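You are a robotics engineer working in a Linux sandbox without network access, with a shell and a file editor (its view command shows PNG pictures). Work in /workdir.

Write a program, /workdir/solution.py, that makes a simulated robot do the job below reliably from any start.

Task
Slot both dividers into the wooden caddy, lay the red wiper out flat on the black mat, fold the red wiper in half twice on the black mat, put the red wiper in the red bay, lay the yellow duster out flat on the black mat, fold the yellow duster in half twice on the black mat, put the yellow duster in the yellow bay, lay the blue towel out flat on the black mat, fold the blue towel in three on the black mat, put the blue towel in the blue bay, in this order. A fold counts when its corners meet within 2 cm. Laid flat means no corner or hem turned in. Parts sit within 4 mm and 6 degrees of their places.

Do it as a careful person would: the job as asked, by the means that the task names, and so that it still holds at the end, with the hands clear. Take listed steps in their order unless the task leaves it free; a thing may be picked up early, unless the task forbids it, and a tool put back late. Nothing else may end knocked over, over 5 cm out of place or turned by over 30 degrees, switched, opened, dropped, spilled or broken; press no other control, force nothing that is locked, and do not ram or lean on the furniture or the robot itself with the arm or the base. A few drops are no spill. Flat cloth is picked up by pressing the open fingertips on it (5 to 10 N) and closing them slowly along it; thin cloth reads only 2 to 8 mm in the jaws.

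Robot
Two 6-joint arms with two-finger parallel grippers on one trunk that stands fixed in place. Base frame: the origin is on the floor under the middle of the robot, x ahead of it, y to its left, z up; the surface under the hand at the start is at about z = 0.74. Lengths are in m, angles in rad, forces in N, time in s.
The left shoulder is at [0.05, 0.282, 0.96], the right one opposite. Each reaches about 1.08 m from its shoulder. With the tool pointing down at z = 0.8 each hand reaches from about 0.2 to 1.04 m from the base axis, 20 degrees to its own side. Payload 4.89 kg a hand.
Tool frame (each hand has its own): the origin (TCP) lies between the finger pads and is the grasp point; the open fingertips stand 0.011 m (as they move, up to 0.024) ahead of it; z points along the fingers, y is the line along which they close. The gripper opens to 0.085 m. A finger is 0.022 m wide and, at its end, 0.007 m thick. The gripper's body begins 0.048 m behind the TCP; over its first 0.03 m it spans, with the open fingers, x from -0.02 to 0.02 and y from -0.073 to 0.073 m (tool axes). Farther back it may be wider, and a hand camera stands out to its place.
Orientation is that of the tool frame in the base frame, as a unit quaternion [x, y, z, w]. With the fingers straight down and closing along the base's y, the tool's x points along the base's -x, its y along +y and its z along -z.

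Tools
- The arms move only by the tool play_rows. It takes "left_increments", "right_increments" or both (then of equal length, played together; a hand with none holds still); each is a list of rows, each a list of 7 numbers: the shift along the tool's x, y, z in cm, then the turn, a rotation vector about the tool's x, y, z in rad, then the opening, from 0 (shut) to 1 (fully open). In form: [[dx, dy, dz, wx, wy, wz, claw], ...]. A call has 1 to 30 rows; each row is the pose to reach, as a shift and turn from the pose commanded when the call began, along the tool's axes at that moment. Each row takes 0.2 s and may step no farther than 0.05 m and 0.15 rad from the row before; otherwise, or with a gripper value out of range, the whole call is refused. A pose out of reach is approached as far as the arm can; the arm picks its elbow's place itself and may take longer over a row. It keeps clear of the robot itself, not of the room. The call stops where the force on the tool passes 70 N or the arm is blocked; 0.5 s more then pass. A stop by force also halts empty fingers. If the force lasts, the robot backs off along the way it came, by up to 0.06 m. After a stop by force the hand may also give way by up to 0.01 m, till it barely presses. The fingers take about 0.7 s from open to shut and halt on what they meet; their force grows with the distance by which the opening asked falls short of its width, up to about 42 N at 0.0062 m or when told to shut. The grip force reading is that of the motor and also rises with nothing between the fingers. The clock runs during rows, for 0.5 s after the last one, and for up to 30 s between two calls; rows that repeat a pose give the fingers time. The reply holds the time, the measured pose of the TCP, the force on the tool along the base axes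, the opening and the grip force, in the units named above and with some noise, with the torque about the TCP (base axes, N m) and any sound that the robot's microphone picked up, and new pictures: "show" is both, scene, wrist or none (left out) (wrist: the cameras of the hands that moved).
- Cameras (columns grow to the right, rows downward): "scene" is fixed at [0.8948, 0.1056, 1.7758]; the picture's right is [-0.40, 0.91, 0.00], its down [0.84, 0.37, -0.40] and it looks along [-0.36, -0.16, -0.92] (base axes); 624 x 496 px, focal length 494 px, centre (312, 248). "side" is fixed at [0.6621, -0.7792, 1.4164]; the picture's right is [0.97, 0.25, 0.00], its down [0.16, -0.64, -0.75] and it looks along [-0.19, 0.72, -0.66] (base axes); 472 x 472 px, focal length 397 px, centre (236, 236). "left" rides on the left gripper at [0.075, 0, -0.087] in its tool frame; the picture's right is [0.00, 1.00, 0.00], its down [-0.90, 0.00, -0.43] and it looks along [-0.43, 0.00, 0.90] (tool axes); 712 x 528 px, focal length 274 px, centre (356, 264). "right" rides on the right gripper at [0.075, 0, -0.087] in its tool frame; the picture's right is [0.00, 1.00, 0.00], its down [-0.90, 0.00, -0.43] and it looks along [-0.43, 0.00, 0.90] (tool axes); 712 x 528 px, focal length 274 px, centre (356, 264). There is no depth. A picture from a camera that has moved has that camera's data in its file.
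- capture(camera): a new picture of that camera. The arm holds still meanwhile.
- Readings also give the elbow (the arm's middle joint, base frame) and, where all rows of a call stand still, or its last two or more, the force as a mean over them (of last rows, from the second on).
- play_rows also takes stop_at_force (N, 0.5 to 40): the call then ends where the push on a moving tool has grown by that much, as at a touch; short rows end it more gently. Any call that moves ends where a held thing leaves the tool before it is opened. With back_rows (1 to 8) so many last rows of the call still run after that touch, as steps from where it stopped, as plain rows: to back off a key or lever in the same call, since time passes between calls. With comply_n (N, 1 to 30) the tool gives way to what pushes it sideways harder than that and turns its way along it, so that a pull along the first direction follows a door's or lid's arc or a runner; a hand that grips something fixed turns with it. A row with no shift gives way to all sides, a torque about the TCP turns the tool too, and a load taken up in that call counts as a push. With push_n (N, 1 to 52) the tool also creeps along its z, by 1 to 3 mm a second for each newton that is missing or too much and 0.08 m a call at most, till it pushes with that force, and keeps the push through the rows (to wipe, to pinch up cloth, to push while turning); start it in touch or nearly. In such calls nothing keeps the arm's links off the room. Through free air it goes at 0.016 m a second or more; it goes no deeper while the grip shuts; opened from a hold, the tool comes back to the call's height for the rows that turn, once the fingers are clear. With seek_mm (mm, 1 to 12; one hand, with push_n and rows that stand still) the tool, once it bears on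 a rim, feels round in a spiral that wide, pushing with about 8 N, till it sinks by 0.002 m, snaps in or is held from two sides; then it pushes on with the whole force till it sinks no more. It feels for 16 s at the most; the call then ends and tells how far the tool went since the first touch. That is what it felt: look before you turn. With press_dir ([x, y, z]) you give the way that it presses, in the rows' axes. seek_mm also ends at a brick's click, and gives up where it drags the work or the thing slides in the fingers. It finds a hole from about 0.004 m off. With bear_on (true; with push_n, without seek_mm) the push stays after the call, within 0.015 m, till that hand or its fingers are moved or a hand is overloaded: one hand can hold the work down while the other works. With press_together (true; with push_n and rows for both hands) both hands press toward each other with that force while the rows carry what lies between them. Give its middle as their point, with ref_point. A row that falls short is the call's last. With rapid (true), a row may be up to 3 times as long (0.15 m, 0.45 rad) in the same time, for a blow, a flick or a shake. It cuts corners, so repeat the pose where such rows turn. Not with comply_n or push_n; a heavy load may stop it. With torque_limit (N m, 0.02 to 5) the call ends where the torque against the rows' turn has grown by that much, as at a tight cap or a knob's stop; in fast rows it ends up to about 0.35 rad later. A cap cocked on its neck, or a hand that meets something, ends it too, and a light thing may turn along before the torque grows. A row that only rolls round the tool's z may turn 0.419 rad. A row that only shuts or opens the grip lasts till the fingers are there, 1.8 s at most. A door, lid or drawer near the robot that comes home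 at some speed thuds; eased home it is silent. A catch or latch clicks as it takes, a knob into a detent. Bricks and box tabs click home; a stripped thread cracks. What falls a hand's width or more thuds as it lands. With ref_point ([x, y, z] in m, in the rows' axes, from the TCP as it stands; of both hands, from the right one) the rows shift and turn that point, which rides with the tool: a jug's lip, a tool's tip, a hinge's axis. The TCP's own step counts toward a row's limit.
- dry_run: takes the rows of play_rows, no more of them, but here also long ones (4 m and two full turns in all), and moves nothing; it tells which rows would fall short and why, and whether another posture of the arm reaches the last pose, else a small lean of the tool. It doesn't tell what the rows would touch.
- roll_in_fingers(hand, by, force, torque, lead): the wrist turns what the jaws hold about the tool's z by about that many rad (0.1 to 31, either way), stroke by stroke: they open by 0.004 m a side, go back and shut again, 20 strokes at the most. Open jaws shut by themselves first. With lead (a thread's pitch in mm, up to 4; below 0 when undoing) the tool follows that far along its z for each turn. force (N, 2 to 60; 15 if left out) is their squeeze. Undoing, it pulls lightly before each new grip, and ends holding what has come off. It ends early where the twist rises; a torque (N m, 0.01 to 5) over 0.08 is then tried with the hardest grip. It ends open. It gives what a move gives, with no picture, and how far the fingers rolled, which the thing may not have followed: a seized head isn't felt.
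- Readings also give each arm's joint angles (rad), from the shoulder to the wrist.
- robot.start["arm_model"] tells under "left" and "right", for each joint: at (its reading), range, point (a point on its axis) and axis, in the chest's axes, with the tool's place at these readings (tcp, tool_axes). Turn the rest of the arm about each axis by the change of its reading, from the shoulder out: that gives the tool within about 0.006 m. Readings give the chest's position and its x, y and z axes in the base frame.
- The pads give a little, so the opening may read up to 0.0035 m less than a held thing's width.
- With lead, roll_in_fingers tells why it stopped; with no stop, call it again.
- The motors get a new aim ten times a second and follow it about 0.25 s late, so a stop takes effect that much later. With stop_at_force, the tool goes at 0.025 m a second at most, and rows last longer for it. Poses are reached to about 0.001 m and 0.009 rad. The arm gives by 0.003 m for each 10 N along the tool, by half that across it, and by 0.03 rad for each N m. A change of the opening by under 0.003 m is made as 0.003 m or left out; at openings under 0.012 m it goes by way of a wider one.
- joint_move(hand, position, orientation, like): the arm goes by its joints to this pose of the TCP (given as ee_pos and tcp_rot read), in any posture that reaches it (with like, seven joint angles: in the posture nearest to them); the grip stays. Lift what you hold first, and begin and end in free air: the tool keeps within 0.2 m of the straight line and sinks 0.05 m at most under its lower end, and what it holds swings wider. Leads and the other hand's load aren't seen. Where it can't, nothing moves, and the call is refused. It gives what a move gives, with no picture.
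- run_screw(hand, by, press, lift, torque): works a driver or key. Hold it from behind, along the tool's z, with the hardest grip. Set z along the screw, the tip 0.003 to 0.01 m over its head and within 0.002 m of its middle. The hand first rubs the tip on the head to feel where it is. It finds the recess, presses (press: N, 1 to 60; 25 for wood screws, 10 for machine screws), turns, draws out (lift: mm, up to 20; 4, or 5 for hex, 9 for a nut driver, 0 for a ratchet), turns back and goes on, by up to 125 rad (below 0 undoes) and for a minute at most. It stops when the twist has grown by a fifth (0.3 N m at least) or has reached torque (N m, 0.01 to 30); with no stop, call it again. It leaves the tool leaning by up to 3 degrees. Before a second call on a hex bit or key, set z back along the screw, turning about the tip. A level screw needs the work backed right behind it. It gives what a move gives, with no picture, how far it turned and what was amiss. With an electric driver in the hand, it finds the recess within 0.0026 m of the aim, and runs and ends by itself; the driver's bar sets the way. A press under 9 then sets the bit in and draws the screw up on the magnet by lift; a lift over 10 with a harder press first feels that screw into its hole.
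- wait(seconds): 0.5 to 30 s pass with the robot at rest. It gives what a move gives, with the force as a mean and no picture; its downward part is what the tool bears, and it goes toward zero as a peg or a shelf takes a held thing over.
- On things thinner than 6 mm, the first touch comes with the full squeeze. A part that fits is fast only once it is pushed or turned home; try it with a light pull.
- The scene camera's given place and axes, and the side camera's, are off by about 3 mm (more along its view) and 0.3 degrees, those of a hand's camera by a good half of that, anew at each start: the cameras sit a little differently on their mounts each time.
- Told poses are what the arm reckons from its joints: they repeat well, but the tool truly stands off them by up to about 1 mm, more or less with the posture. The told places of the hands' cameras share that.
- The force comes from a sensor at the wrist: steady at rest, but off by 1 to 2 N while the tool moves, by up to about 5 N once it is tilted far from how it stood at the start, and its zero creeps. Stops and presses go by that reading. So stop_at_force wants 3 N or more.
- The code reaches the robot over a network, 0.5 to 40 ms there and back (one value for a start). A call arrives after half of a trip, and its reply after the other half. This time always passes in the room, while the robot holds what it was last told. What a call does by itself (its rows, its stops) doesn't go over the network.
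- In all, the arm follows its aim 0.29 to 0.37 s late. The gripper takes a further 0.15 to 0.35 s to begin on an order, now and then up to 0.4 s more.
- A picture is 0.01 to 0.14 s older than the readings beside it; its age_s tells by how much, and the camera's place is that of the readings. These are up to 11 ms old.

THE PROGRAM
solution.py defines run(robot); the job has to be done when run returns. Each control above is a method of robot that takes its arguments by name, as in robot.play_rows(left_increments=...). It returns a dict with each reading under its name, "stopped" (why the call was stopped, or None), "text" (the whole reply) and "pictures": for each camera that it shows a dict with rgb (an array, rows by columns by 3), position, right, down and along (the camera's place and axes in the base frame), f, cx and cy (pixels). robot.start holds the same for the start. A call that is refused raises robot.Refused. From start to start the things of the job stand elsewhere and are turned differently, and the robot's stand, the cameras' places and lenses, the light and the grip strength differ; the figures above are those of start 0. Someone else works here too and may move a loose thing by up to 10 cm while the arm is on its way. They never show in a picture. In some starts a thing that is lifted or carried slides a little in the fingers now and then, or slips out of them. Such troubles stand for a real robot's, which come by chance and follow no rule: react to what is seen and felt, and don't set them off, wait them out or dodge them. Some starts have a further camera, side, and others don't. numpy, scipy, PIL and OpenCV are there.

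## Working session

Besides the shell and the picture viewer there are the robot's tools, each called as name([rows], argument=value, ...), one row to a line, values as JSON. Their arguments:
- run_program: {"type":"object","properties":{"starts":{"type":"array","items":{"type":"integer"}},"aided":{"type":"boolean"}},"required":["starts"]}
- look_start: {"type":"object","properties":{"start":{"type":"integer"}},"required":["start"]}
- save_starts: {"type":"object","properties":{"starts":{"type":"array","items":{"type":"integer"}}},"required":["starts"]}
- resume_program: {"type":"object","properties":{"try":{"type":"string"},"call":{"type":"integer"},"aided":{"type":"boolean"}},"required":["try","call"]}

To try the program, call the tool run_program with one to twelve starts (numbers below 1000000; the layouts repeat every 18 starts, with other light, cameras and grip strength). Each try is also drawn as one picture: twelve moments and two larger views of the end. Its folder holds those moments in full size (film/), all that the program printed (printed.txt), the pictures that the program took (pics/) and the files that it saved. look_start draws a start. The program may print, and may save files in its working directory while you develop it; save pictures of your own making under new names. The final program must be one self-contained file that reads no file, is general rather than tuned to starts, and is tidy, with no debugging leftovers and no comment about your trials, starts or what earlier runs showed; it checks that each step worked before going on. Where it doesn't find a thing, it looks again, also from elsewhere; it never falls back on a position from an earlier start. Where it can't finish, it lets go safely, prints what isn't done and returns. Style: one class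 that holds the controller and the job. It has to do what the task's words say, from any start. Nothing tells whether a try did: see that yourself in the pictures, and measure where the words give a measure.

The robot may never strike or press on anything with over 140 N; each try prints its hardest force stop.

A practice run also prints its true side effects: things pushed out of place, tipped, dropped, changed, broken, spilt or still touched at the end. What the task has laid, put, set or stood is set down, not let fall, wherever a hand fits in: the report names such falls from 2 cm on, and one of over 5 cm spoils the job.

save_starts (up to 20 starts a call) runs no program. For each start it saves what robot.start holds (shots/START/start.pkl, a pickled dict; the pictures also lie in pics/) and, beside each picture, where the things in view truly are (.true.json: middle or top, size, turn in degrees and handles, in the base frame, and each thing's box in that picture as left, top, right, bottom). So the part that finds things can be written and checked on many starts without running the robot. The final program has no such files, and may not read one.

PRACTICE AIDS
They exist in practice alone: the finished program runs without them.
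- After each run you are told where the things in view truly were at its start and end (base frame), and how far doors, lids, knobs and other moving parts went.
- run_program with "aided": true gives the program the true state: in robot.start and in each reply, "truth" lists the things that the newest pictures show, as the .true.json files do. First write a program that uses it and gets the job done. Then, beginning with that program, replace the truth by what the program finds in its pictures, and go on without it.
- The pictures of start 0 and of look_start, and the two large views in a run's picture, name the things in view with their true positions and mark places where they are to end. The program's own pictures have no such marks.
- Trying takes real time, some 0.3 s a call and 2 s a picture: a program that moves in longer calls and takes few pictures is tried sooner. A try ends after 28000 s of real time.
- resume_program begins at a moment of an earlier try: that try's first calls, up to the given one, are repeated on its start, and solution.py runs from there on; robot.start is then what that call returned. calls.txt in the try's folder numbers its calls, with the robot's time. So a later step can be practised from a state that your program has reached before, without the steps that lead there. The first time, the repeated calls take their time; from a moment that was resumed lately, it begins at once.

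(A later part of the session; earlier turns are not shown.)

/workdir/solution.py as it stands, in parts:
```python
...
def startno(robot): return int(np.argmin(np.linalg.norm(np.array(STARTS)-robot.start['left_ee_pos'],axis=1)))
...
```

View /workdir/dev/m.png

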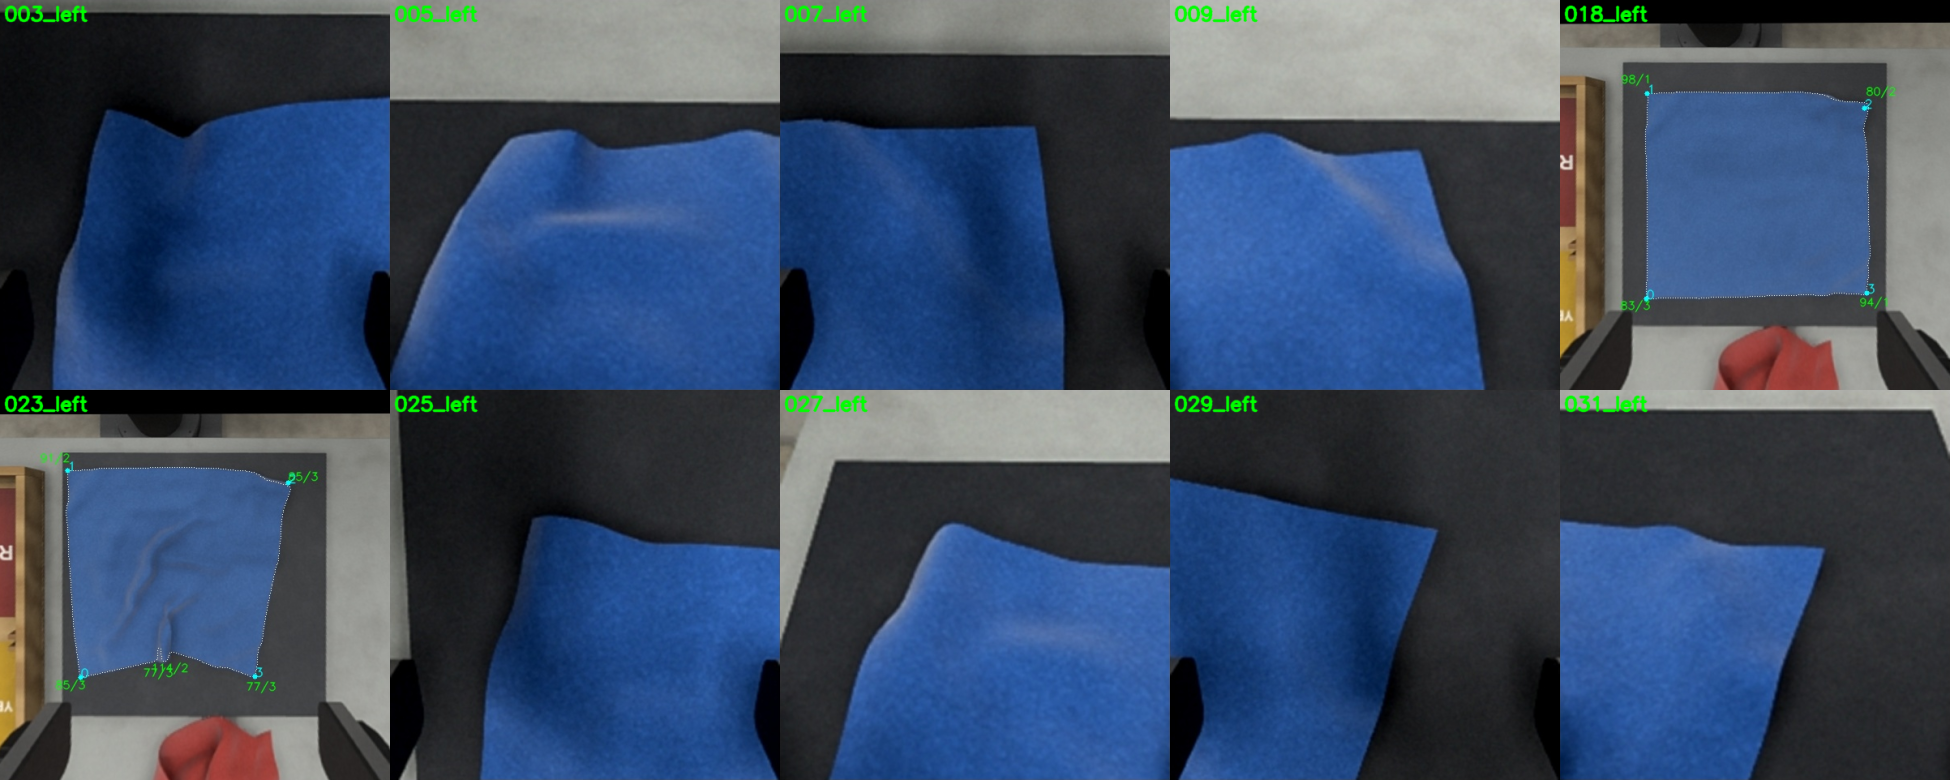

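```bash
cd /workdir
mkdir -p src && cat > src/p0.py <<'EOF'
"""Slot two dividers into a caddy, then lay out, fold and stow three cloths."""
import itertools

import cv2
import numpy as np
from scipy import ndimage
from scipy.spatial.transform import Rotation

HANDS = ("left", "right")
SIDE = {"left": 1, "right": -1}
UP = np.array([0.0, 0.0, 1.0])
TABLE = 0.74                # height of the work surface
JAW = 0.085                 # full opening of a gripper
FINGERTIP = 0.024           # nearly shut fingertips stand this far ahead of the TCP
MAT_SIZE, MAT_THICKNESS = 0.33, 0.004
PINCH = 0.044               # opening with which flat cloth is pinched up
HEM_INSET = 0.016           # a finger this far in from a hem stands fully on the cloth
COLOURS = {"red": (2, 15, 0.42), "yellow": (47, 11, 0.45), "blue": (216, 16, 0.38)}  # hue, its spread, least saturation


class CaddyJob:
    """The controller and the job. A step that goes wrong raises RuntimeError and is tried again."""

    def __init__(self, robot):
        self.robot = robot
        self.state = dict(robot.start)
        self.pos, self.rot, self.gap = {}, {}, {}   # what each hand was last told
        self.unsure = set()                         # hands whose aim the robot has changed by itself
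        for hand in HANDS:
            self.pos[hand], self.rot[hand] = self.measured(hand)
            self.gap[hand] = min(JAW, self.opening(hand))
            self.gap[hand] *= self.gap[hand] > 0.012  #D
        self.mat = None

    # ------------------------------------------------------------------ geometry

    @staticmethod
    def unit(v):
        return np.asarray(v, float) / max(np.linalg.norm(v), 1e-9)

    @staticmethod
    def distance(a, b):
        """Distance as seen from above."""
        return float(np.hypot(a[0] - b[0], a[1] - b[1]))

    @staticmethod
    def heading(v):
        return float(np.arctan2(v[1], v[0]))

    @staticmethod
    def toward(angle):
        return np.array([np.cos(angle), np.sin(angle)])

    @staticmethod
    def left_of(v):
        return np.array([-v[1], v[0]])

    @staticmethod
    def wrap(angle, period=2 * np.pi):
        return (angle + period / 2) % period - period / 2

    @staticmethod
    def at(xy, z):
        return np.array([xy[0], xy[1], z], float)

    @staticmethod
    def spin(angle):
        return Rotation.from_rotvec(UP * angle)

    @staticmethod
    def down(yaw=0.0, pitch=0.0, roll=0.0):
        """Fingers down and closing across the heading yaw; pitch leans the wrist toward that heading."""
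        return Rotation.from_euler("ZYX", [yaw, np.pi + pitch, roll])

    def yaw(self, rot):
        return self.wrap(self.heading(rot.apply([0, 1, 0])) - np.pi / 2)

    def tips(self, xy, z, yaw, pitch=0.0, gap=None):
        """The waypoint that puts the lowest edge of the fingertips at height z over xy."""
        rot = self.down(yaw, pitch)
        return self.at(xy, z + 0.011 * abs(np.sin(pitch))) - rot.apply(UP * FINGERTIP), rot, gap

    # ------------------------------------------------------------------ the arms

    @staticmethod
    def arm_base(hand):
        return np.array([0.06, 0.42 * SIDE[hand], 0.96])

    def easy_yaw(self, hand, pos):
        """The yaw at which the last joint is in the middle of its range."""
        reach = np.asarray(pos[:2]) - self.arm_base(hand)[:2]
        return self.heading(reach) + SIDE[hand] * np.arcsin(min(1.0, 0.127 / np.linalg.norm(reach)))

    def unwound(self, hand, pos, yaw):
        middle = self.easy_yaw(hand, pos)
        return middle + self.wrap(yaw - middle)

    def wrist(self, hand, pos, rot):
        """The three wrist joints, from the tool inward."""
        outer = pos - rot.apply(UP * 0.242)
        normal = self.at(self.left_of(self.toward(self.easy_yaw(hand, outer))), 0)
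        middle = outer - 0.1 * self.unit(np.cross(rot.apply(UP), normal))
        return outer, middle, middle + SIDE[hand] * 0.127 * normal

    def reaches(self, hand, pos, rot, *_):
        return np.linalg.norm(self.wrist(hand, pos, rot)[2] - self.arm_base(hand)) < 0.805

    def clearance(self, poses):
        """The least room between the two hands and wrists, each taken as a set of balls."""
        hand_balls = (((0, 0.045, -0.055), 0.025), ((0, -0.045, -0.055), 0.025), ((0.075, 0, -0.095), 0.028),
                      ((-0.04, 0, -0.12), 0.03), ((0, 0, -0.12), 0.045), ((0, 0, -0.18), 0.045))
        balls = []
        for hand, (pos, rot, *_) in poses.items():
            outer, middle, inner = self.wrist(hand, pos, rot)
            balls.append([(pos + rot.apply(centre), radius) for centre, radius in hand_balls]
                         + [(outer, 0.055), (middle, 0.055), (middle + 0.3 * (middle - outer), 0.05), (inner, 0.06)])
        return min(np.linalg.norm(p - q) - r - s for (p, r), (q, s) in itertools.product(*balls))

    def measured(self, hand):
        return np.array(self.state[hand + "_ee_pos"]), Rotation.from_quat(self.state[hand + "_tcp_rot"])

    def opening(self, hand):
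        return self.state[hand + "_opening"]

    def force(self, hand):
        return np.array(self.state[hand + "_wrist_force"])

    def holds(self, hand):
        return self.gap[hand] == 0 and self.opening(hand) > 0.001

    def play(self, paths, **options):
        """Play rows given as (position, rotation, gap) in the base frame. True if they ended at a touch."""
        count = max(len(path) for path in paths.values())
        paths = {hand: list(path) + [path[-1]] * (count - len(path)) for hand, path in paths.items()}
        for first in range(0, max(count - 1, 1), 29):
            rows = {}
            for hand, path in paths.items():
                back = self.rot[hand].inv()
                rows[hand + "_increments"] = [
                    np.r_[100 * back.apply(pos - self.pos[hand]), (back * rot).as_rotvec(), min(gap / JAW, 1)].tolist()
                    for pos, rot, gap in path[first:first + 30]]
            self.state.update(self.robot.play_rows(**rows, **options))
            stopped, short = self.state["stopped"], False
            yielding = bool(stopped) or "push_n" in options
            for hand, path in paths.items():
                self.pos[hand], self.rot[hand], self.gap[hand] = path[:first + 30][-1]
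                pos, rot = self.measured(hand)
                shift, turn = np.linalg.norm(pos - self.pos[hand]), (rot * self.rot[hand].inv()).magnitude()
                short |= shift > 0.03 or turn > 0.14
                if yielding or hand in self.unsure or shift > 0.003:
                    self.pos[hand] = pos
                if turn > 0.03:
                    self.rot[hand] = rot
                (self.unsure.add if yielding else self.unsure.discard)(hand)
            if stopped and "stop_at_force" in options and "left the tool" not in stopped:
                return True
            if stopped or (short and "push_n" not in options):
                raise RuntimeError(stopped or "a pose is out of reach")
        return False

    def move(self, routes, step=0.045, turn=0.135, **options):
        """Take each hand through its waypoints (position, rotation, gap); what is left out or None stays."""
        paths = {hand: [] for hand in routes}
        now = {hand: (self.pos[hand], self.rot[hand], self.gap[hand]) for hand in routes}
        for leg in range(max(len(route) for route in routes.values())):
            goal, turns, count = {}, {}, 1
            for hand, route in routes.items():
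                point = route[min(leg, len(route) - 1)]
                point = (*point, None, None) if isinstance(point, tuple) else (point, None, None)
                goal[hand] = tuple(old if new is None else new for old, new in zip(now[hand], point))
                (p0, r0, _), (p1, r1, _) = now[hand], goal[hand]
                angle = self.unwound(hand, p1, self.yaw(r1)) - self.unwound(hand, p0, self.yaw(r0))
                lean = ((self.spin(angle) * r0).inv() * r1).as_rotvec()
                turns[hand] = angle, lean
                count = max(count, np.linalg.norm(p1 - p0) / step, (abs(angle) + np.linalg.norm(lean)) / turn)
            for hand in routes:
                (p0, r0, _), (p1, _, gap), (angle, lean) = now[hand], goal[hand], turns[hand]
                paths[hand] += [(p0 + (p1 - p0) * f, self.spin(angle * f) * r0 * Rotation.from_rotvec(lean * f), gap)
                                for f in np.linspace(0, 1, int(np.ceil(count)) + 1)[1:]]
            now = goal
        return self.play(paths, **options)

    def go(self, hand, pos=None, rot=None, gap=None, **options):
        return self.move({hand: [(pos, rot, gap)]}, **options)

    def rise(self, hands=HANDS, height=0.1):
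        self.move({hand: [self.at(self.pos[hand], max(self.pos[hand][2], TABLE + height))] for hand in hands})

    def aside(self, hand):
        """Where a hand waits while the other one works over the mat."""
        return self.mat + [0.03, SIDE[hand] * 0.38, 0.27], self.down(), JAW

EOF
python3 - <<'EOF'
# check wrist model sign against arm_model
import pickle,numpy as np,sys
from scipy.spatial.transform import Rotation as R
s=pickle.load(open('/workdir/shots/0/start.pkl','rb'))
exec(open('/workdir/src/p0.py').read())
class Rb: start=s
J=CaddyJob(Rb)
for h in HANDS:
    m=s['arm_model'][h]
    js=m['joints'] if 'joints' in m else m
    print(h,[np.round(np.array(j['point'])+s['chest position'],3).tolist() for j in js])
    print(np.round(J.wrist(h,J.pos[h],J.rot[h]),3).tolist(), J.easy_yaw(h,J.pos[h]), s[h+'_joint angles'])
EOF
```

```text
Traceback (most recent call last):
  File "<stdin>", line 11, in <module>
TypeError: string indices must be integers, not 'str'
```

```bash
cd /workdir && python3 - <<'EOF'
import pickle,numpy as np,sys
s=pickle.load(open('/workdir/shots/0/start.pkl','rb'))
exec(open('/workdir/src/p0.py').read())
class Rb: start=s
J=CaddyJob(Rb)
print(s['arm_model']['left'])
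for h in HANDS:
    print(np.round(J.wrist(h,J.pos[h],J.rot[h]),3).tolist(), J.easy_yaw(h,J.pos[h]), s[h+'_joint angles'])
EOF
```

```text
{'at': [0.07505, 0.06336, 0.0, 1.86541, 1.92876, 1.57045, 0.07505], 'range': [[-2.96706, 2.96706], [-1.65806, 1.95477], [0.0, 0.0], [0.03491, 2.86234], [-1.15192, 4.76475], [-2.96706, 2.96706], [-3.05433, 3.05433]], 'point': [[0.06, 0.42, 0.0], [0.0497, 0.2824, 0.0], [0.0497, 0.2824, 0.0], [0.0863, 0.411, 0.4241], [0.4524, 0.3835, 0.2868], [0.4429, 0.2568, 0.2868], [0.5426, 0.2493, 0.1868]], 'axis': [[0.0, 0.0, -1.0], [0.075, 0.9972, 0.0], [0.0, 0.0, 0.0], [0.075, 0.9972, 0.0], [-0.075, -0.9972, 0.0], [0.9972, -0.075, 0.0], [0.0, 0.0003, 1.0]], 'slides': [False, False, False, False, False, False, False], 'tcp': [0.5426, 0.2493, 0.0448], 'tool_axes': [[-1.0, 0.0, 0.0], [0.0, 1.0, -0.0003], [0.0, -0.0003, -1.0]]}
[[0.543, 0.249, 1.247], [0.443, 0.258, 1.247], [0.454, 0.385, 1.247]] -0.08946233784983837 [0.075, 0.063, 0.0, 1.866, 1.929, 1.571, 0.075]
[[0.532, -0.177, 1.27], [0.435, -0.2, 1.27], [0.464, -0.324, 1.27]] 0.2345827943903178 [0.22, 0.091, 0.0, 1.773, 1.864, 1.571, 0.222]
```

```bash
cd /workdir && cat > src/p1.py <<'EOF'
    # ------------------------------------------------------------------ seeing

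    def picture(self, camera):
        return self.robot.capture(camera=camera)["pictures"][camera]

    @staticmethod
    def project(pic, points):
        rays = np.asarray(points, float) - pic["position"]
        depth = np.maximum(rays @ pic["along"], 1e-6)
        return np.stack([pic["cx"] - 0.5 + pic["f"] * (rays @ pic["right"]) / depth,
                         pic["cy"] - 0.5 + pic["f"] * (rays @ pic["down"]) / depth], -1).astype(np.float32)

    def sample(self, pic, points):
        """The colours (0 to 1) that a picture shows at a grid of points in space."""
        return cv2.remap(pic["rgb"].astype(np.float32) / 255, self.project(pic, points), None, cv2.INTER_LINEAR)

    def top_view(self, pic, centre, half, cell=0.001):
        """The level square around centre as seen from above; rows run along x and columns along y."""
        ticks = np.arange(-half, half + cell / 2, cell)
        return self.sample(pic, centre + np.stack(np.broadcast_arrays(ticks[:, None], ticks[None, :], 0), -1))

    @staticmethod
    def colour_mask(view, colour):
        hue, saturation, value = cv2.split(cv2.cvtColor(cv2.GaussianBlur(view, (0, 0), 0.8), cv2.COLOR_RGB2HSV))
        middle, spread, least = COLOURS[colour]
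        return (np.abs((hue - middle + 180) % 360 - 180) < spread) & (saturation > least) & (value > 0.1)

    @staticmethod
    def area(outline):
        following = np.roll(outline, -1, 0)
        return 0.5 * float(np.sum(outline[:, 0] * following[:, 1] - outline[:, 1] * following[:, 0]))

    def outlines(self, mask, centre, half, cell=0.001, least=0.002):
        """The blobs of a top view, largest first, each as an anticlockwise ring of points 1 mm apart."""
        mask = cv2.morphologyEx(mask.astype(np.uint8), cv2.MORPH_CLOSE, np.ones((3, 3), np.uint8))
        found = []
        for contour in cv2.findContours(mask, cv2.RETR_EXTERNAL, cv2.CHAIN_APPROX_NONE)[0]:
            if cv2.contourArea(contour) * cell ** 2 > least:
                ring = ndimage.gaussian_filter1d(contour[:, 0, ::-1] * cell + centre[:2] - half, 1, axis=0, mode="wrap")
                ring = np.vstack([ring, ring[:1]])
                run = np.r_[0, np.cumsum(np.linalg.norm(np.diff(ring, axis=0), axis=1))]
                ring = np.stack([np.interp(np.arange(0, run[-1], 0.001), run, column) for column in ring.T], 1)
                found.append(ring if self.area(ring) > 0 else ring[::-1])
        return sorted(found, key=self.area, reverse=True)

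    @staticmethod
    def fit_line(points):
        """A point on the line through the points, and its direction from the first to the last."""
        middle = points.mean(0)
        direction = np.linalg.svd(points - middle, full_matrices=False)[2][0]
        return middle, direction * np.sign(direction @ (points[-1] - points[0]) + 1e-12)

    @staticmethod
    def crossing(first, second):
        (p, u), (q, v) = first, second
        return p + u * np.linalg.lstsq(np.stack([u, -v], 1), q - p, rcond=None)[0][0]

    def fit_quad(self, outline):
        """The corners, anticlockwise, at which the four main sides of an outline would meet."""
        quad = cv2.boxPoints(cv2.minAreaRect((outline * 1000).astype(np.float32))).astype(float) / 1000
        quad = quad if self.area(quad) > 0 else quad[::-1]
        for band in (0.03, 0.008):
            lines = []
            for start, end in zip(quad, np.roll(quad, -1, 0)):
                along = self.unit(end - start)
                share = (outline - start) @ along / max(self.distance(start, end), 1e-6)
                near = (np.abs(share - 0.5) < 0.38) & (np.abs((outline - start) @ self.left_of(along)) < band)
                points = outline[near][np.argsort(share[near])]
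                lines.append(self.fit_line(points) if len(points) > 20 else (start, along))
            quad = np.array([self.crossing(lines[i - 1], lines[i]) for i in range(4)])
        return quad

    def straight_run(self, points):
        """How far a row of points runs on straight from its first one."""
        for count in range(12, len(points), 3):
            normal = self.left_of(self.unit(points[count] - points[0]))
            if np.abs((points[:count] - points[0]) @ normal).max() > 0.002 + 0.00003 * count:
                return count / 1000
        return len(points) / 1000

    def corners(self, outline):
        """The points of a cloth's outline. Their doubt is near 0 where they look like a corner lying free."""
        before, after = outline - np.roll(outline, 10, 0), np.roll(outline, -10, 0) - outline
        bend = np.arctan2(before[:, 0] * after[:, 1] - before[:, 1] * after[:, 0], np.sum(before * after, 1))
        found = []
        for index in np.flatnonzero((bend > 0.6) & (bend == ndimage.maximum_filter1d(bend, 21, mode="wrap"))):
            arms = [outline[(index + way * np.arange(3, len(outline) // 2)) % len(outline)] for way in (1, -1)]
            runs = [self.straight_run(arm) for arm in arms]
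            lines = [self.fit_line(arm[1:int(1000 * np.clip(run - 0.005, 0.022, 0.045))]) for arm, run in zip(arms, runs)]
            sides = [direction for _, direction in lines]
            angle = np.degrees(np.arccos(np.clip(sides[0] @ sides[1], -1, 1)))
            blunt = self.distance(self.crossing(*lines), outline[index])
            doubt = (abs(angle - 89) / 12 + min(max(blunt - 0.002, 0) / 0.003, 2)
                     + sum(max(0.06 - run, 0) / 0.025 for run in runs))
            found.append(dict(index=index, point=outline[index], sides=sides, runs=runs, angle=angle, doubt=doubt))
        return found

    def cloth_outline(self, pic, colour, around, half=0.33):
        """The outline of a cloth near a place, or None."""
        centre = self.at(around, self.mat[2] + 0.002)
        view = self.top_view(pic, centre, half)
        mask = self.colour_mask(view, colour)
        x, y = (centre[axis] - half + 0.001 * np.arange(len(mask)) - self.mat[axis] for axis in (0, 1))
        mask &= ~((x[:, None] < 0.28) & (y[None, :] < -0.186))
        found = self.outlines(mask, centre, half)
        self.view = view, centre[:2] - half, pic  #D
        return min(found, key=lambda outline: self.distance(outline.mean(0), around), default=None)

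    def look_at_cloth(self, colour, around=None):
        """Look down on a cloth with the left hand and return its outline."""
        around = self.mat if around is None else around
        for _ in range(3):
            eye = self.at(around, TABLE + (0.33 if self.distance(around, self.mat) < 0.15 else 0.26))
            while not self.reaches("left", eye, self.down()):
                eye[0] -= 0.02
            self.move({"left": [(eye, self.down(), JAW)], "right": [self.aside("right")]})
            outline = self.cloth_outline(self.picture("left"), colour, around)
            if outline is None:
                break
            if self.distance(outline.mean(0), around) < 0.12:
                self.draw(outline, colour)  #D
                return outline
            around = outline.mean(0)
        raise RuntimeError(f"the {colour} cloth is not in sight")

EOF
cat > src/p3.py <<'EOF'
    # ------------------------------------------------------------------ handling cloth
    # A grip is a dict: the point to pinch, the direction "out" along which the fingers close (toward the
    # loose flap beside the ridge), and the yaw and pitch of the hand.

    def surface(self, point):
        on_mat = np.abs(np.asarray(point[:2]) - self.mat[:2]).max() < MAT_SIZE / 2 + 0.02
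        return self.mat[2] - (0 if on_mat else MAT_THICKNESS)

    @staticmethod
    def hem_grip(corner, side, inset=0.042):
        """The grip near a corner whose ridge runs beside the given one of its two hems."""
        along, across = corner["sides"][side], corner["sides"][1 - side]
        return dict(point=corner["point"] + along * HEM_INSET + across * inset, out=-across)

    def stances(self, hand, grip, goal, turn, leans=(0.0,)):
        """The (cost, yaw, pitch) with which a hand can take a grip and bring it to goal, turning by turn."""
        if "yaw" in grip:
            options = [(self.unwound(hand, grip["point"], grip["yaw"]), grip["pitch"])]
        else:
            options = itertools.product(self.heading(grip["out"]) + np.pi * np.arange(-2.5, 3), leans)
        found = []
        for yaw, pitch in options:
            strain = max(abs(yaw - self.easy_yaw(hand, grip["point"])), abs(yaw + turn - self.easy_yaw(hand, goal)))
            if strain < 2.7 and self.reaches(hand, *self.tips(grip["point"], TABLE + 0.07, yaw, pitch)):
                found.append((0.2 * strain + 3 * abs(pitch) + 0.3 * (pitch > 0), yaw, pitch))
        return sorted(found)

    def plan_pair(self, grips):
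        """Give two grips the stances with which the hands get side by side untouched. Return the cost or None."""
        line = grips["left"]["point"] - grips["right"]["point"]
        turn, span = self.wrap(np.pi / 2 - self.heading(line)), np.linalg.norm(line)
        middle = grips["right"]["point"] + line / 2
        choices = [self.stances(hand, grips[hand], self.mat + [0, SIDE[hand] * span / 2, 0], turn, (0, -0.3, 0.3))
                   for hand in HANDS]
        for choice in sorted(itertools.product(*choices), key=lambda pair: pair[0][0] + pair[1][0]):
            room = min(self.clearance({
                hand: self.tips(middle + SIDE[hand] * span / 2 * self.toward(self.heading(line) + turn * f),
                                TABLE, yaw + turn * f, pitch)
                for hand, (_, yaw, pitch) in zip(HANDS, choice)}) for f in (0, 0.3, 0.6, 1))
            if room > 0.022:
                for hand, (_, yaw, pitch) in zip(HANDS, choice):
                    grips[hand] = dict(grips[hand], yaw=yaw, pitch=pitch)
                return choice[0][0] + choice[1][0] + 0.2 * abs(turn)
        return None

    def turned(self, grip, angle):
        return dict(grip, yaw=grip["yaw"] + angle, out=self.toward(self.heading(grip["out"]) + angle))

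    def hold_at(self, grip, point, height, gap=None):
        return self.tips(point, self.mat[2] + height, grip["yaw"], grip["pitch"], gap)

    def pinch(self, grips, gap=PINCH, layers=1):
        """Press the open fingertips on the cloth, close them along it and lift a little. True if all hold."""
        self.move({hand: [self.hold_at(grip, grip["point"], height, gap)
                          for height in (0.07, self.surface(grip["point"]) - self.mat[2] + 0.003 + 0.002 * layers)]
                   for hand, grip in grips.items()})
        self.play({hand: [(self.pos[hand] + self.at(grip.get("give", (0, 0)), 0) * shut, self.rot[hand], gap * (1 - shut))
                          for shut in (0, 0, 0, 0, 0.5, 1, 1)] for hand, grip in grips.items()}, push_n=6)
        self.move({hand: [self.pos[hand] + UP * 0.02] for hand in grips})
        self.tag += ' o' + '/'.join(f'{self.opening(h) * 1000:.1f}' for h in grips)  #D
        return all(self.holds(hand) for hand in grips)

    def release(self, grips, slide=0.0, gap=PINCH):
        """Open the fingers while they press on the cloth, which spreads the pinched ridge flat again."""
        self.play({hand: [(self.pos[hand] + self.at(grip["out"], 0) * slide * min(f, 1), self.rot[hand], gap * f)
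                          for f in (0, 0, 0, 0, 0.3, 0.6, 0.9, 1.2, 1.2)] for hand, grip in grips.items()}, push_n=5)
        self.rise(grips)

    def put_back(self, grips):
        """Undo a pinch where it was made."""
        self.move({hand: [self.pos[hand] - UP * 0.014] for hand in grips})
        self.release(grips, 0.004)

    def side_by_side(self, grips):
        """The grips as they are once the hands stand side by side, and the span between them."""
        line = grips["left"]["point"] - grips["right"]["point"]
        turn = self.wrap(np.pi / 2 - self.heading(line))
        return {hand: self.turned(grip, turn) for hand, grip in grips.items()}, np.linalg.norm(line)

    def carry(self, grips, span, path, **options):
        """Move both hands side by side through (x from the mat's middle, height over it)."""
        return self.move({hand: [self.hold_at(grip, self.mat[:2] + [x, SIDE[hand] * span / 2 + max(span / 2 - 0.12, 0)], z)
                                 for x, z in path] for hand, grip in grips.items()}, **options)

    def lift_pair(self, grips, x, height):
        """Lift with both hands, swinging them round each other until they are side by side."""
        line = grips["left"]["point"] - grips["right"]["point"]
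        middle, turn = grips["right"]["point"] + line / 2, self.wrap(np.pi / 2 - self.heading(line))
        span = np.linalg.norm(line + grips["left"].get("give", 0) - grips["right"].get("give", 0))
        goal = self.mat[:2] + [x, max(span / 2 - 0.12, 0)]
        self.move({hand: [self.hold_at(self.turned(grip, turn * f), middle + (goal - middle) * f
                                       + SIDE[hand] * span / 2 * self.toward(self.heading(line) + turn * f),
                                       height * f ** 0.6) for f in (1 / 3, 2 / 3, 1)] for hand, grip in grips.items()})
        return {hand: self.turned(grip, turn) for hand, grip in grips.items()}, span

    # ------------------------------------------------------------------ laying a cloth out flat

    def spread_out(self, grips, way):
        """Stretch the cloth between both hands, drag it down onto the mat along +x or -x, and let go."""
        start = 0.24 if way < 0 else max(-0.19, 0.21 - self.mat[0])
        grips, span = self.lift_pair(grips, start, 0.28)
        before = self.pos["left"][1] - self.pos["right"][1]
        self.move({hand: [self.pos[hand] + [0, SIDE[hand] * max(0.34 - span, 0.02) / 2, 0]] for hand in HANDS},
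                  step=0.003, stop_at_force=3)
        span += self.pos["left"][1] - self.pos["right"][1] - before
        pull = (self.force("right") - self.force("left"))[1] / 2
        self.tag += f' d{span * 1000:.0f} F{pull:.0f}'  #D
        span -= 0.004 + 0.001 * np.clip(pull, 0, 12)
        end = way * 0.088
        self.carry(grips, span, [(start, 0.25)] * 2)
        self.note('pull', pull, (self.force("right") - self.force("left"))[1] / 2)  #D
        self.carry(grips, span, [(start + way * 0.1, 0.21), (end - way * 0.02, 0.04), (end + way * 0.015, 0.03),
                                 (end - way * 0.012, 0.007)])
        self.release(grips, PINCH / 2 + 0.008)

    def best_pair(self, outline, corners):
        """The best way to take a cloth by two neighbouring corners, as (cost, grips, way), or None."""
        found = []
        for first, second in itertools.permutations([corner for corner in corners if corner["doubt"] < 2.5], 2):
            line = second["point"] - first["point"]
            span, run = np.linalg.norm(line), (second["index"] - first["index"]) % len(outline) / 1000
            astray = np.arccos(np.clip([first["sides"][0] @ line / span, -second["sides"][1] @ line / span], -1, 1))
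            in_line = span > 0.22 and astray.max() < 0.3
            if not 0.18 < span < 0.295 or astray.max() > 0.9 or not (in_line or 0.225 < run < 0.33):
                continue
            for way in (1, -1):
                grips = dict(zip(HANDS[::-way], (self.hem_grip(first, 0), self.hem_grip(second, 1))))
                if way * line[1] > -0.03 and all(self.can_pinch(grip) for grip in grips.values()):
                    cost = self.plan_pair(grips)
                    if cost is not None:
                        found.append((0.3 * cost + first["doubt"] + second["doubt"] + astray.sum(), grips, way))
        return min(found, key=lambda option: option[0], default=None)

    def can_pinch(self, grip):
        """Whether both fingers stand on the same level and clear of the caddy."""
        fingers = [grip["point"] + way * 0.026 * grip["out"] - self.mat[:2] for way in (1, -1)]
        on_mat = [np.abs(finger).max() < MAT_SIZE / 2 + 0.005 for finger in fingers]
        return on_mat[0] == on_mat[1] and all(finger[1] > -0.16 or finger[0] > 0.3 for finger in fingers)

    def first_grip(self, outline, corners):
        """The left hand's grip on the most promising tip of a crumpled cloth."""
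        middle, found = outline.mean(0), []
        for corner in corners:
            for side in (0, 1):
                grip = self.hem_grip(corner, side)
                if corner["doubt"] > 2.5 or corner["runs"][1 - side] < 0.045:
                    inward = self.unit(self.unit(sum(corner["sides"])) + self.unit(middle - corner["point"]))
                    grip = dict(point=corner["point"] + inward * 0.036, out=self.left_of(inward) if side else -inward)
                grip["body"] = self.heading(sum(corner["sides"]))
                turn = self.wrap(-np.pi / 2 - grip["body"])
                for cost, yaw, pitch in self.stances("left", grip, self.mat, turn, (0, -0.2, 0.2, -0.4, 0.4, -0.6))[:1]:
                    cost += min(corner["doubt"], 4) - 12 * self.distance(corner["point"], middle)
                    cost += 3 * (not self.can_pinch(grip)) - 5 * min(corner["runs"][1 - side], 0.08)
                    cost += sum(2 for point in self.missed if self.distance(point, grip["point"]) < 0.02)
                    found.append((cost, dict(grip, yaw=yaw, pitch=pitch)))
        if not found:
            raise RuntimeError("no tip of the cloth is in reach")
        return min(found, key=lambda option: option[0])[1]

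    def trail(self, colour, grip):
        """Hang the cloth from the left hand and drag it down across the mat, still held. Return its outline."""
        path = [self.hold_at(grip, self.mat[:2] + [-0.01, y], z) for y, z in ((-0.15, 0.36), (0, 0.27), (0.18, 0.04), (0.21, 0.025))]
        self.move({"left": path[:1], "right": [(self.mat + [0, -0.42, 0.3], self.down(), JAW)]})
        self.move({"left": path[1:], "right": [self.mat + [0, y, 0.3] for y in (-0.3, -0.1, -0.07)]})
        outline = self.cloth_outline(self.picture("right"), colour, self.mat)
        self.draw(outline, colour)  #D
        if outline is None or not self.holds("left"):
            raise RuntimeError("the cloth slipped out of the hand")
        return outline

    def second_grip(self, held, outline, keen):
        """The right hand's grip on a cloth that trails from the left one, as (cost, grips, way), or None."""
        found = []
        corners = self.corners(outline)
        for corner in corners:
            line = held["point"] - corner["point"]
            span = np.linalg.norm(line)
            for side in (0, 1):
                if 0.185 < span < 0.285 and corner["doubt"] < 2 and corner["sides"][side] @ line > 0.85 * span:
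                    found.append((corner["doubt"], self.hem_grip(corner, side), 1 - 2 * side))
                elif keen and span > 0.25 and 60 < corner["angle"] < 115 and corner["runs"][1 - side] > 0.12 - 0.025 * keen:
                    inset = 0.021 * np.clip((corner["runs"][1 - side] - 0.02) // 0.021, 2, 5)
                    grip = self.hem_grip(corner, side, inset)
                    found.append((6 + corner["doubt"] - 30 * inset, dict(grip, give=self.unit(line) * 0.02), -1))
        for cost, grip, way in sorted(found, key=lambda option: option[0]):
            grips = {"left": held, "right": grip}
            if self.can_pinch(grip) and self.plan_pair(grips) is not None:
                return cost, grips, way
        return None

    def open_up(self, colour, outline, corners):
        """Take a crumpled cloth by a tip, trail it until a second hold shows, and spread it between the two."""
        grip = self.first_grip(outline, corners)
        self.mark('S', [grip])  #D
        if not self.pinch({"left": grip}):
            self.missed.append(grip["point"])
            return self.put_back({"left": grip})
        self.missed = []
        self.go("left", self.pos["left"] + self.at(self.unit(self.mat[:2] - grip["point"]) * 0.08, 0.2))
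        held = dict(self.turned(grip, self.wrap(-np.pi / 2 - grip["body"])), pitch=0.0, point=self.mat[:2] + [-0.01, 0.21])
        for keen, twist in enumerate((0, 1.0, -1.0, 0)):
            twist = np.clip(held["yaw"] + twist, -2.7, 2.3) - held["yaw"]
            option = self.second_grip(self.turned(held, twist), self.trail(colour, self.turned(held, twist)), keen)
            if option:
                _, grips, way = option
                self.mark('G', grips.values())  #D
                if self.pinch({"right": grips["right"]}):
                    return self.spread_out(grips, way)
                self.put_back({"right": grips["right"]})
                self.move({"right": [self.aside("right")]})
        self.move({"left": [self.hold_at(held, held["point"], 0.004)]})
        return self.release({"left": held}, 0.004)

    def lies_flat(self, outline):
        quad = self.fit_quad(outline)
        sides = np.linalg.norm(quad - np.roll(quad, -1, 0), axis=1)
        lacking = [np.linalg.norm(outline - point, axis=1).min() for point in quad]
        ring = (quad * 1000).astype(np.float32)
        astray = max(abs(cv2.pointPolygonTest(ring, (1000 * x, 1000 * y), True)) for x, y in outline[::4]) / 1000
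        self.note('FLAT', sides, np.array(lacking), astray, self.area(outline))  #D
        return sides.min() > 0.235 and sides.max() < 0.3 and max(lacking) < 0.012 and astray < 0.01

    def lay_flat(self, colour, around, rounds=25):
        self.missed = []
        for _ in range(rounds):
            try:
                outline = self.look_at_cloth(colour, around)
                if self.lies_flat(outline):
                    return outline
                corners = self.corners(outline)
                pair = self.best_pair(outline, corners) if self.area(outline) > 0.028 else None
                if pair:
                    _, grips, way = pair
                    self.mark('P', grips.values())  #D
                    if self.pinch(grips):
                        self.spread_out(grips, way)
                    else:
                        self.put_back(grips)
                else:
                    self.open_up(colour, outline, corners)
                around = outline.mean(0) if self.missed else None
            except RuntimeError as trouble:
                self.note('TROUBLE', trouble); self.tag += ' !'  #D
                self.set_down()
        return None

    def set_down(self):
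        """After trouble: lower any cloth still held onto the mat, open and get the hands clear."""
        holding = [hand for hand in HANDS if self.holds(hand)]
        self.rise()
        for hand in HANDS:
            if hand not in holding:
                self.move({hand: [self.aside(hand)]})
        if holding:
            shift = self.mat - np.mean([self.pos[hand] for hand in holding], axis=0)
            self.move({hand: [self.at(self.pos[hand] + shift, z) for z in (TABLE + 0.3, self.mat[2] + 0.045)]
                       + [(None, None, PINCH)] for hand in holding})
            self.rise(holding)

EOF
cat > src/dbg.py <<'EOF'

import pickle, time, traceback
NAMES={'red':'red wiper','yellow':'yellow duster','blue':'blue towel'}
class Rec:
    def __init__(s, r):
        s.r=r; s.start=r.start; s.Refused=r.Refused; s.f=open('log.txt','w'); s.n=0; s.T={}; s.take(r.start); s.clock=r.start.get('clock',0)
    def take(s,rep):
        for x in rep.get('truth') or []: s.T[x['name']]=x
    def log(s,*a):
        print(*a,file=s.f,flush=True)
    def __getattr__(s,name):
        def call(**kw):
            try: rep=getattr(s.r,name)(**kw)
            except Exception as e:
                s.log('REFUSED',name,e); raise
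            s.n+=1; s.take(rep); s.clock=rep.get('clock',s.clock)
            o={k:v for k,v in kw.items() if 'incre' not in k}
            line=f"#{s.n} {s.clock:.1f} {name if name!='play_rows' else ''}{o if o else ''}"
            for h in ('left','right'):
                if (h+'_increments' in kw or name=='wait' or kw.get('hand')==h) and h+'_ee_pos' in rep:
                    line+=f" | {h[0].upper()} {rep[h+'_ee_pos']} F{rep[h+'_wrist_force']} o{rep[h+'_opening']*1000:.1f}".replace(', ',',')
            if rep.get('stopped'): line+=' STOP '+str(rep['stopped'])[:110]
            extra=[l for l in rep.get('text','').split('\n') if not l.startswith(('clock','left_','right_','chest','left joints','right joints','stopped in','stops so far'))]
            if extra and name!='capture': line+=' TXT '+' / '.join(extra)[:300]
            s.log(line)
            for c,p in (rep.get('pictures') or {}).items():
                q=dict(p); q['rgb']=cv2.imencode('.png',p['rgb'])[1]
                pickle.dump({'pic':q,'truth':rep.get('truth')},open(f'c{s.n:03d}_{c}.pkl','wb'))
            return rep
        return call
class Dbg(CaddyJob):
    tag=''
    def note(s,*a):
        s.robot.log('  *',*[np.round(x,4).tolist() if isinstance(x,(np.ndarray,float)) else x for x in a])
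    def px(s,p): return tuple(int(round(x)) for x in ((np.array(p[:2])-s.view[1])*1000)[::-1])
    def draw(s,c,colour):
        im=np.ascontiguousarray(s.view[0][...,::-1]*255).astype(np.uint8); t=s.robot.T.get(NAMES[colour]); tag=s.tag; s.tag=''
        if c is not None:
            for p in c[::3]: cv2.circle(im,s.px(p),0,(255,255,255))
            for k in s.corners(c):
                if k['doubt']<4: cv2.putText(im,f"{k['doubt']:.1f}",s.px(k['point']-s.unit(sum(k['sides']))*0.02-[0,0.015]),0,0.6,(0,255,0),2,cv2.LINE_AA)
            tag+=f' A{s.area(c)*1e4:.0f}'
        if t:
            for i,p in enumerate(t['own_corners']):
                cv2.circle(im,s.px(p),3,(255,255,0),-1); cv2.putText(im,str(i),s.px(p),0,0.6,(255,255,0),2,cv2.LINE_AA)
            tag+=f" {t['lies_open']*100:.0f}%"
            s.note('truth',colour,t['lies_open'],t['top_z'],t['own_corners'])
        s.note('SEE',colour,tag)
        cv2.putText(im,f"{s.robot.n}{tag}",(5,40),0,0.65,(0,255,255),2,cv2.LINE_AA)
        s.im=im; s.imname=f'v{s.robot.n:03d}.jpg'; cv2.imwrite(s.imname,im)
    def mark(s,text,grips):
        for g in grips:
            for w in(1,-1):
                f=g['point']+w*0.024*g['out']; n=s.left_of(g['out'])*0.011; cv2.line(s.im,s.px(f-n),s.px(f+n),(255,0,255),4)
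        cv2.putText(s.im,text,(115,540),0,1.2,(255,0,255),3); cv2.imwrite(s.imname,s.im); s.note('ACT',text)
EOF
grep -A1 ^STARTS dev/dbg.py >> src/dbg.py
cat > src/build.py <<'EOF'
import sys,glob
parts=''.join(open(f).read() for f in sorted(glob.glob('/workdir/src/p[0-8].py')))
if len(sys.argv)>1:
    out=parts+open('/workdir/src/dbg.py').read()+open('/workdir/src/'+sys.argv[1]).read()
else:
    out=''.join(l for l in (parts+open('/workdir/src/p9.py').read()).splitlines(True) if not l.rstrip().endswith('#D'))
compile(out,'solution.py','exec')
open(sys.argv[2] if len(sys.argv)>2 else '/workdir/solution.py','w').write(out)
EOF
cat > src/e20.py <<'EOF'
def run(robot):
    k=startno(robot); r=Rec(robot); s=Dbg(r); s.mat=np.array(r.T['black mat']['top'])
    colour=['red','yellow','blue'][k%3]
    s.move({h:[s.aside(h)] for h in HANDS})
    try:
        if s.lay_flat(colour,np.array(r.T[NAMES[colour]]['centre'])[:2],4) is None: s.look_at_cloth(colour)
    except Exception: r.log(traceback.format_exc())
EOF
python3 src/build.py e20.py && cat > src/fake.py <<'EOF'
# offline smoke test: kinematic fake robot that returns stored pictures
import sys,pickle,glob,os,random,numpy as np,cv2
from scipy.spatial.transform import Rotation as R
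sys.path.insert(0,'/workdir'); os.makedirs('/tmp/f',exist_ok=True); os.chdir('/tmp/f')
import solution, json
class F:
    class Refused(Exception): pass
    def __init__(s,k,files):
        s.start=pickle.load(open(f'/workdir/shots/{k}/start.pkl','rb')); s.start['truth']=json.load(open(f'/workdir/shots/{k}/pics/000_scene.true.json'))['things']; s.st=dict(s.start); s.st.pop('pictures'); s.files=files; s.i=0
    def play_rows(s,**kw):
        for h in('left','right'):
            rows=kw.get(h+'_increments')
            if not rows: continue
            assert 1<=len(rows)<=30; a=np.vstack([np.zeros(7),rows]); m=3 if kw.get('rapid') else 1
            assert np.linalg.norm(np.diff(a[:,:3],axis=0),axis=1).max()<=5*m+1e-6, 'step'
            rs=R.from_rotvec(a[:,3:6]); assert (rs[:-1].inv()*rs[1:]).magnitude().max()<=0.15*m,'turn'
            assert a[:,6].min()>=0 and a[:,6].max()<=1
            r=R.from_quat(s.st[h+'_tcp_rot']); s.st[h+'_ee_pos']=np.round(s.st[h+'_ee_pos']+r.apply(a[-1,:3])/100,4).tolist(); s.st[h+'_tcp_rot']=(r*rs[-1]).as_quat().tolist(); s.st[h+'_opening']=max(0.002,a[-1,6]*0.085); n=len(rows)
        s.st['clock']+=0.5+0.2*n; s.st['stopped']=None; s.st['text']=''
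        return dict(s.st)
    def capture(s,camera):
        d=pickle.load(open(s.files[s.i%len(s.files)],'rb')); s.i+=1; p=d['pic']; p['rgb']=cv2.imdecode(p['rgb'],1); return {'pictures':{camera:p},'truth':d['truth']}
for run in sys.argv[1:]:
    solution.run(F(int(run.split('start')[1])%18,sorted(glob.glob(f'/workdir/runs/{run}/c*.pkl'))))
    print(run,''.join(l[4:-1][:150]+'; ' if l.startswith('  * ') else l for l in open('log.txt') if not l.startswith(('#','  * truth','  * FLAT','  * pull','  * SEE'))))
EOF
python3 src/fake.py 012_start0 012_start1 012_start5 012_start4 012_start2
```

```text
012_start0 ACT S; ACT G; ACT S; ACT G; ACT S; ACT S; ACT G; 
012_start1 ACT S; ACT G; ACT S; ACT G; ACT P; ACT P; 
012_start5 ACT S; ACT G; ACT P; ACT P; ACT S; ACT G; 
012_start4 ACT S; ACT G; ACT S; ACT G; ACT S; TROUBLE the cloth slipped out of the hand; ACT S; ACT G; 
012_start2 ACT S; ACT G; ACT S; ACT S; ACT S; 
```

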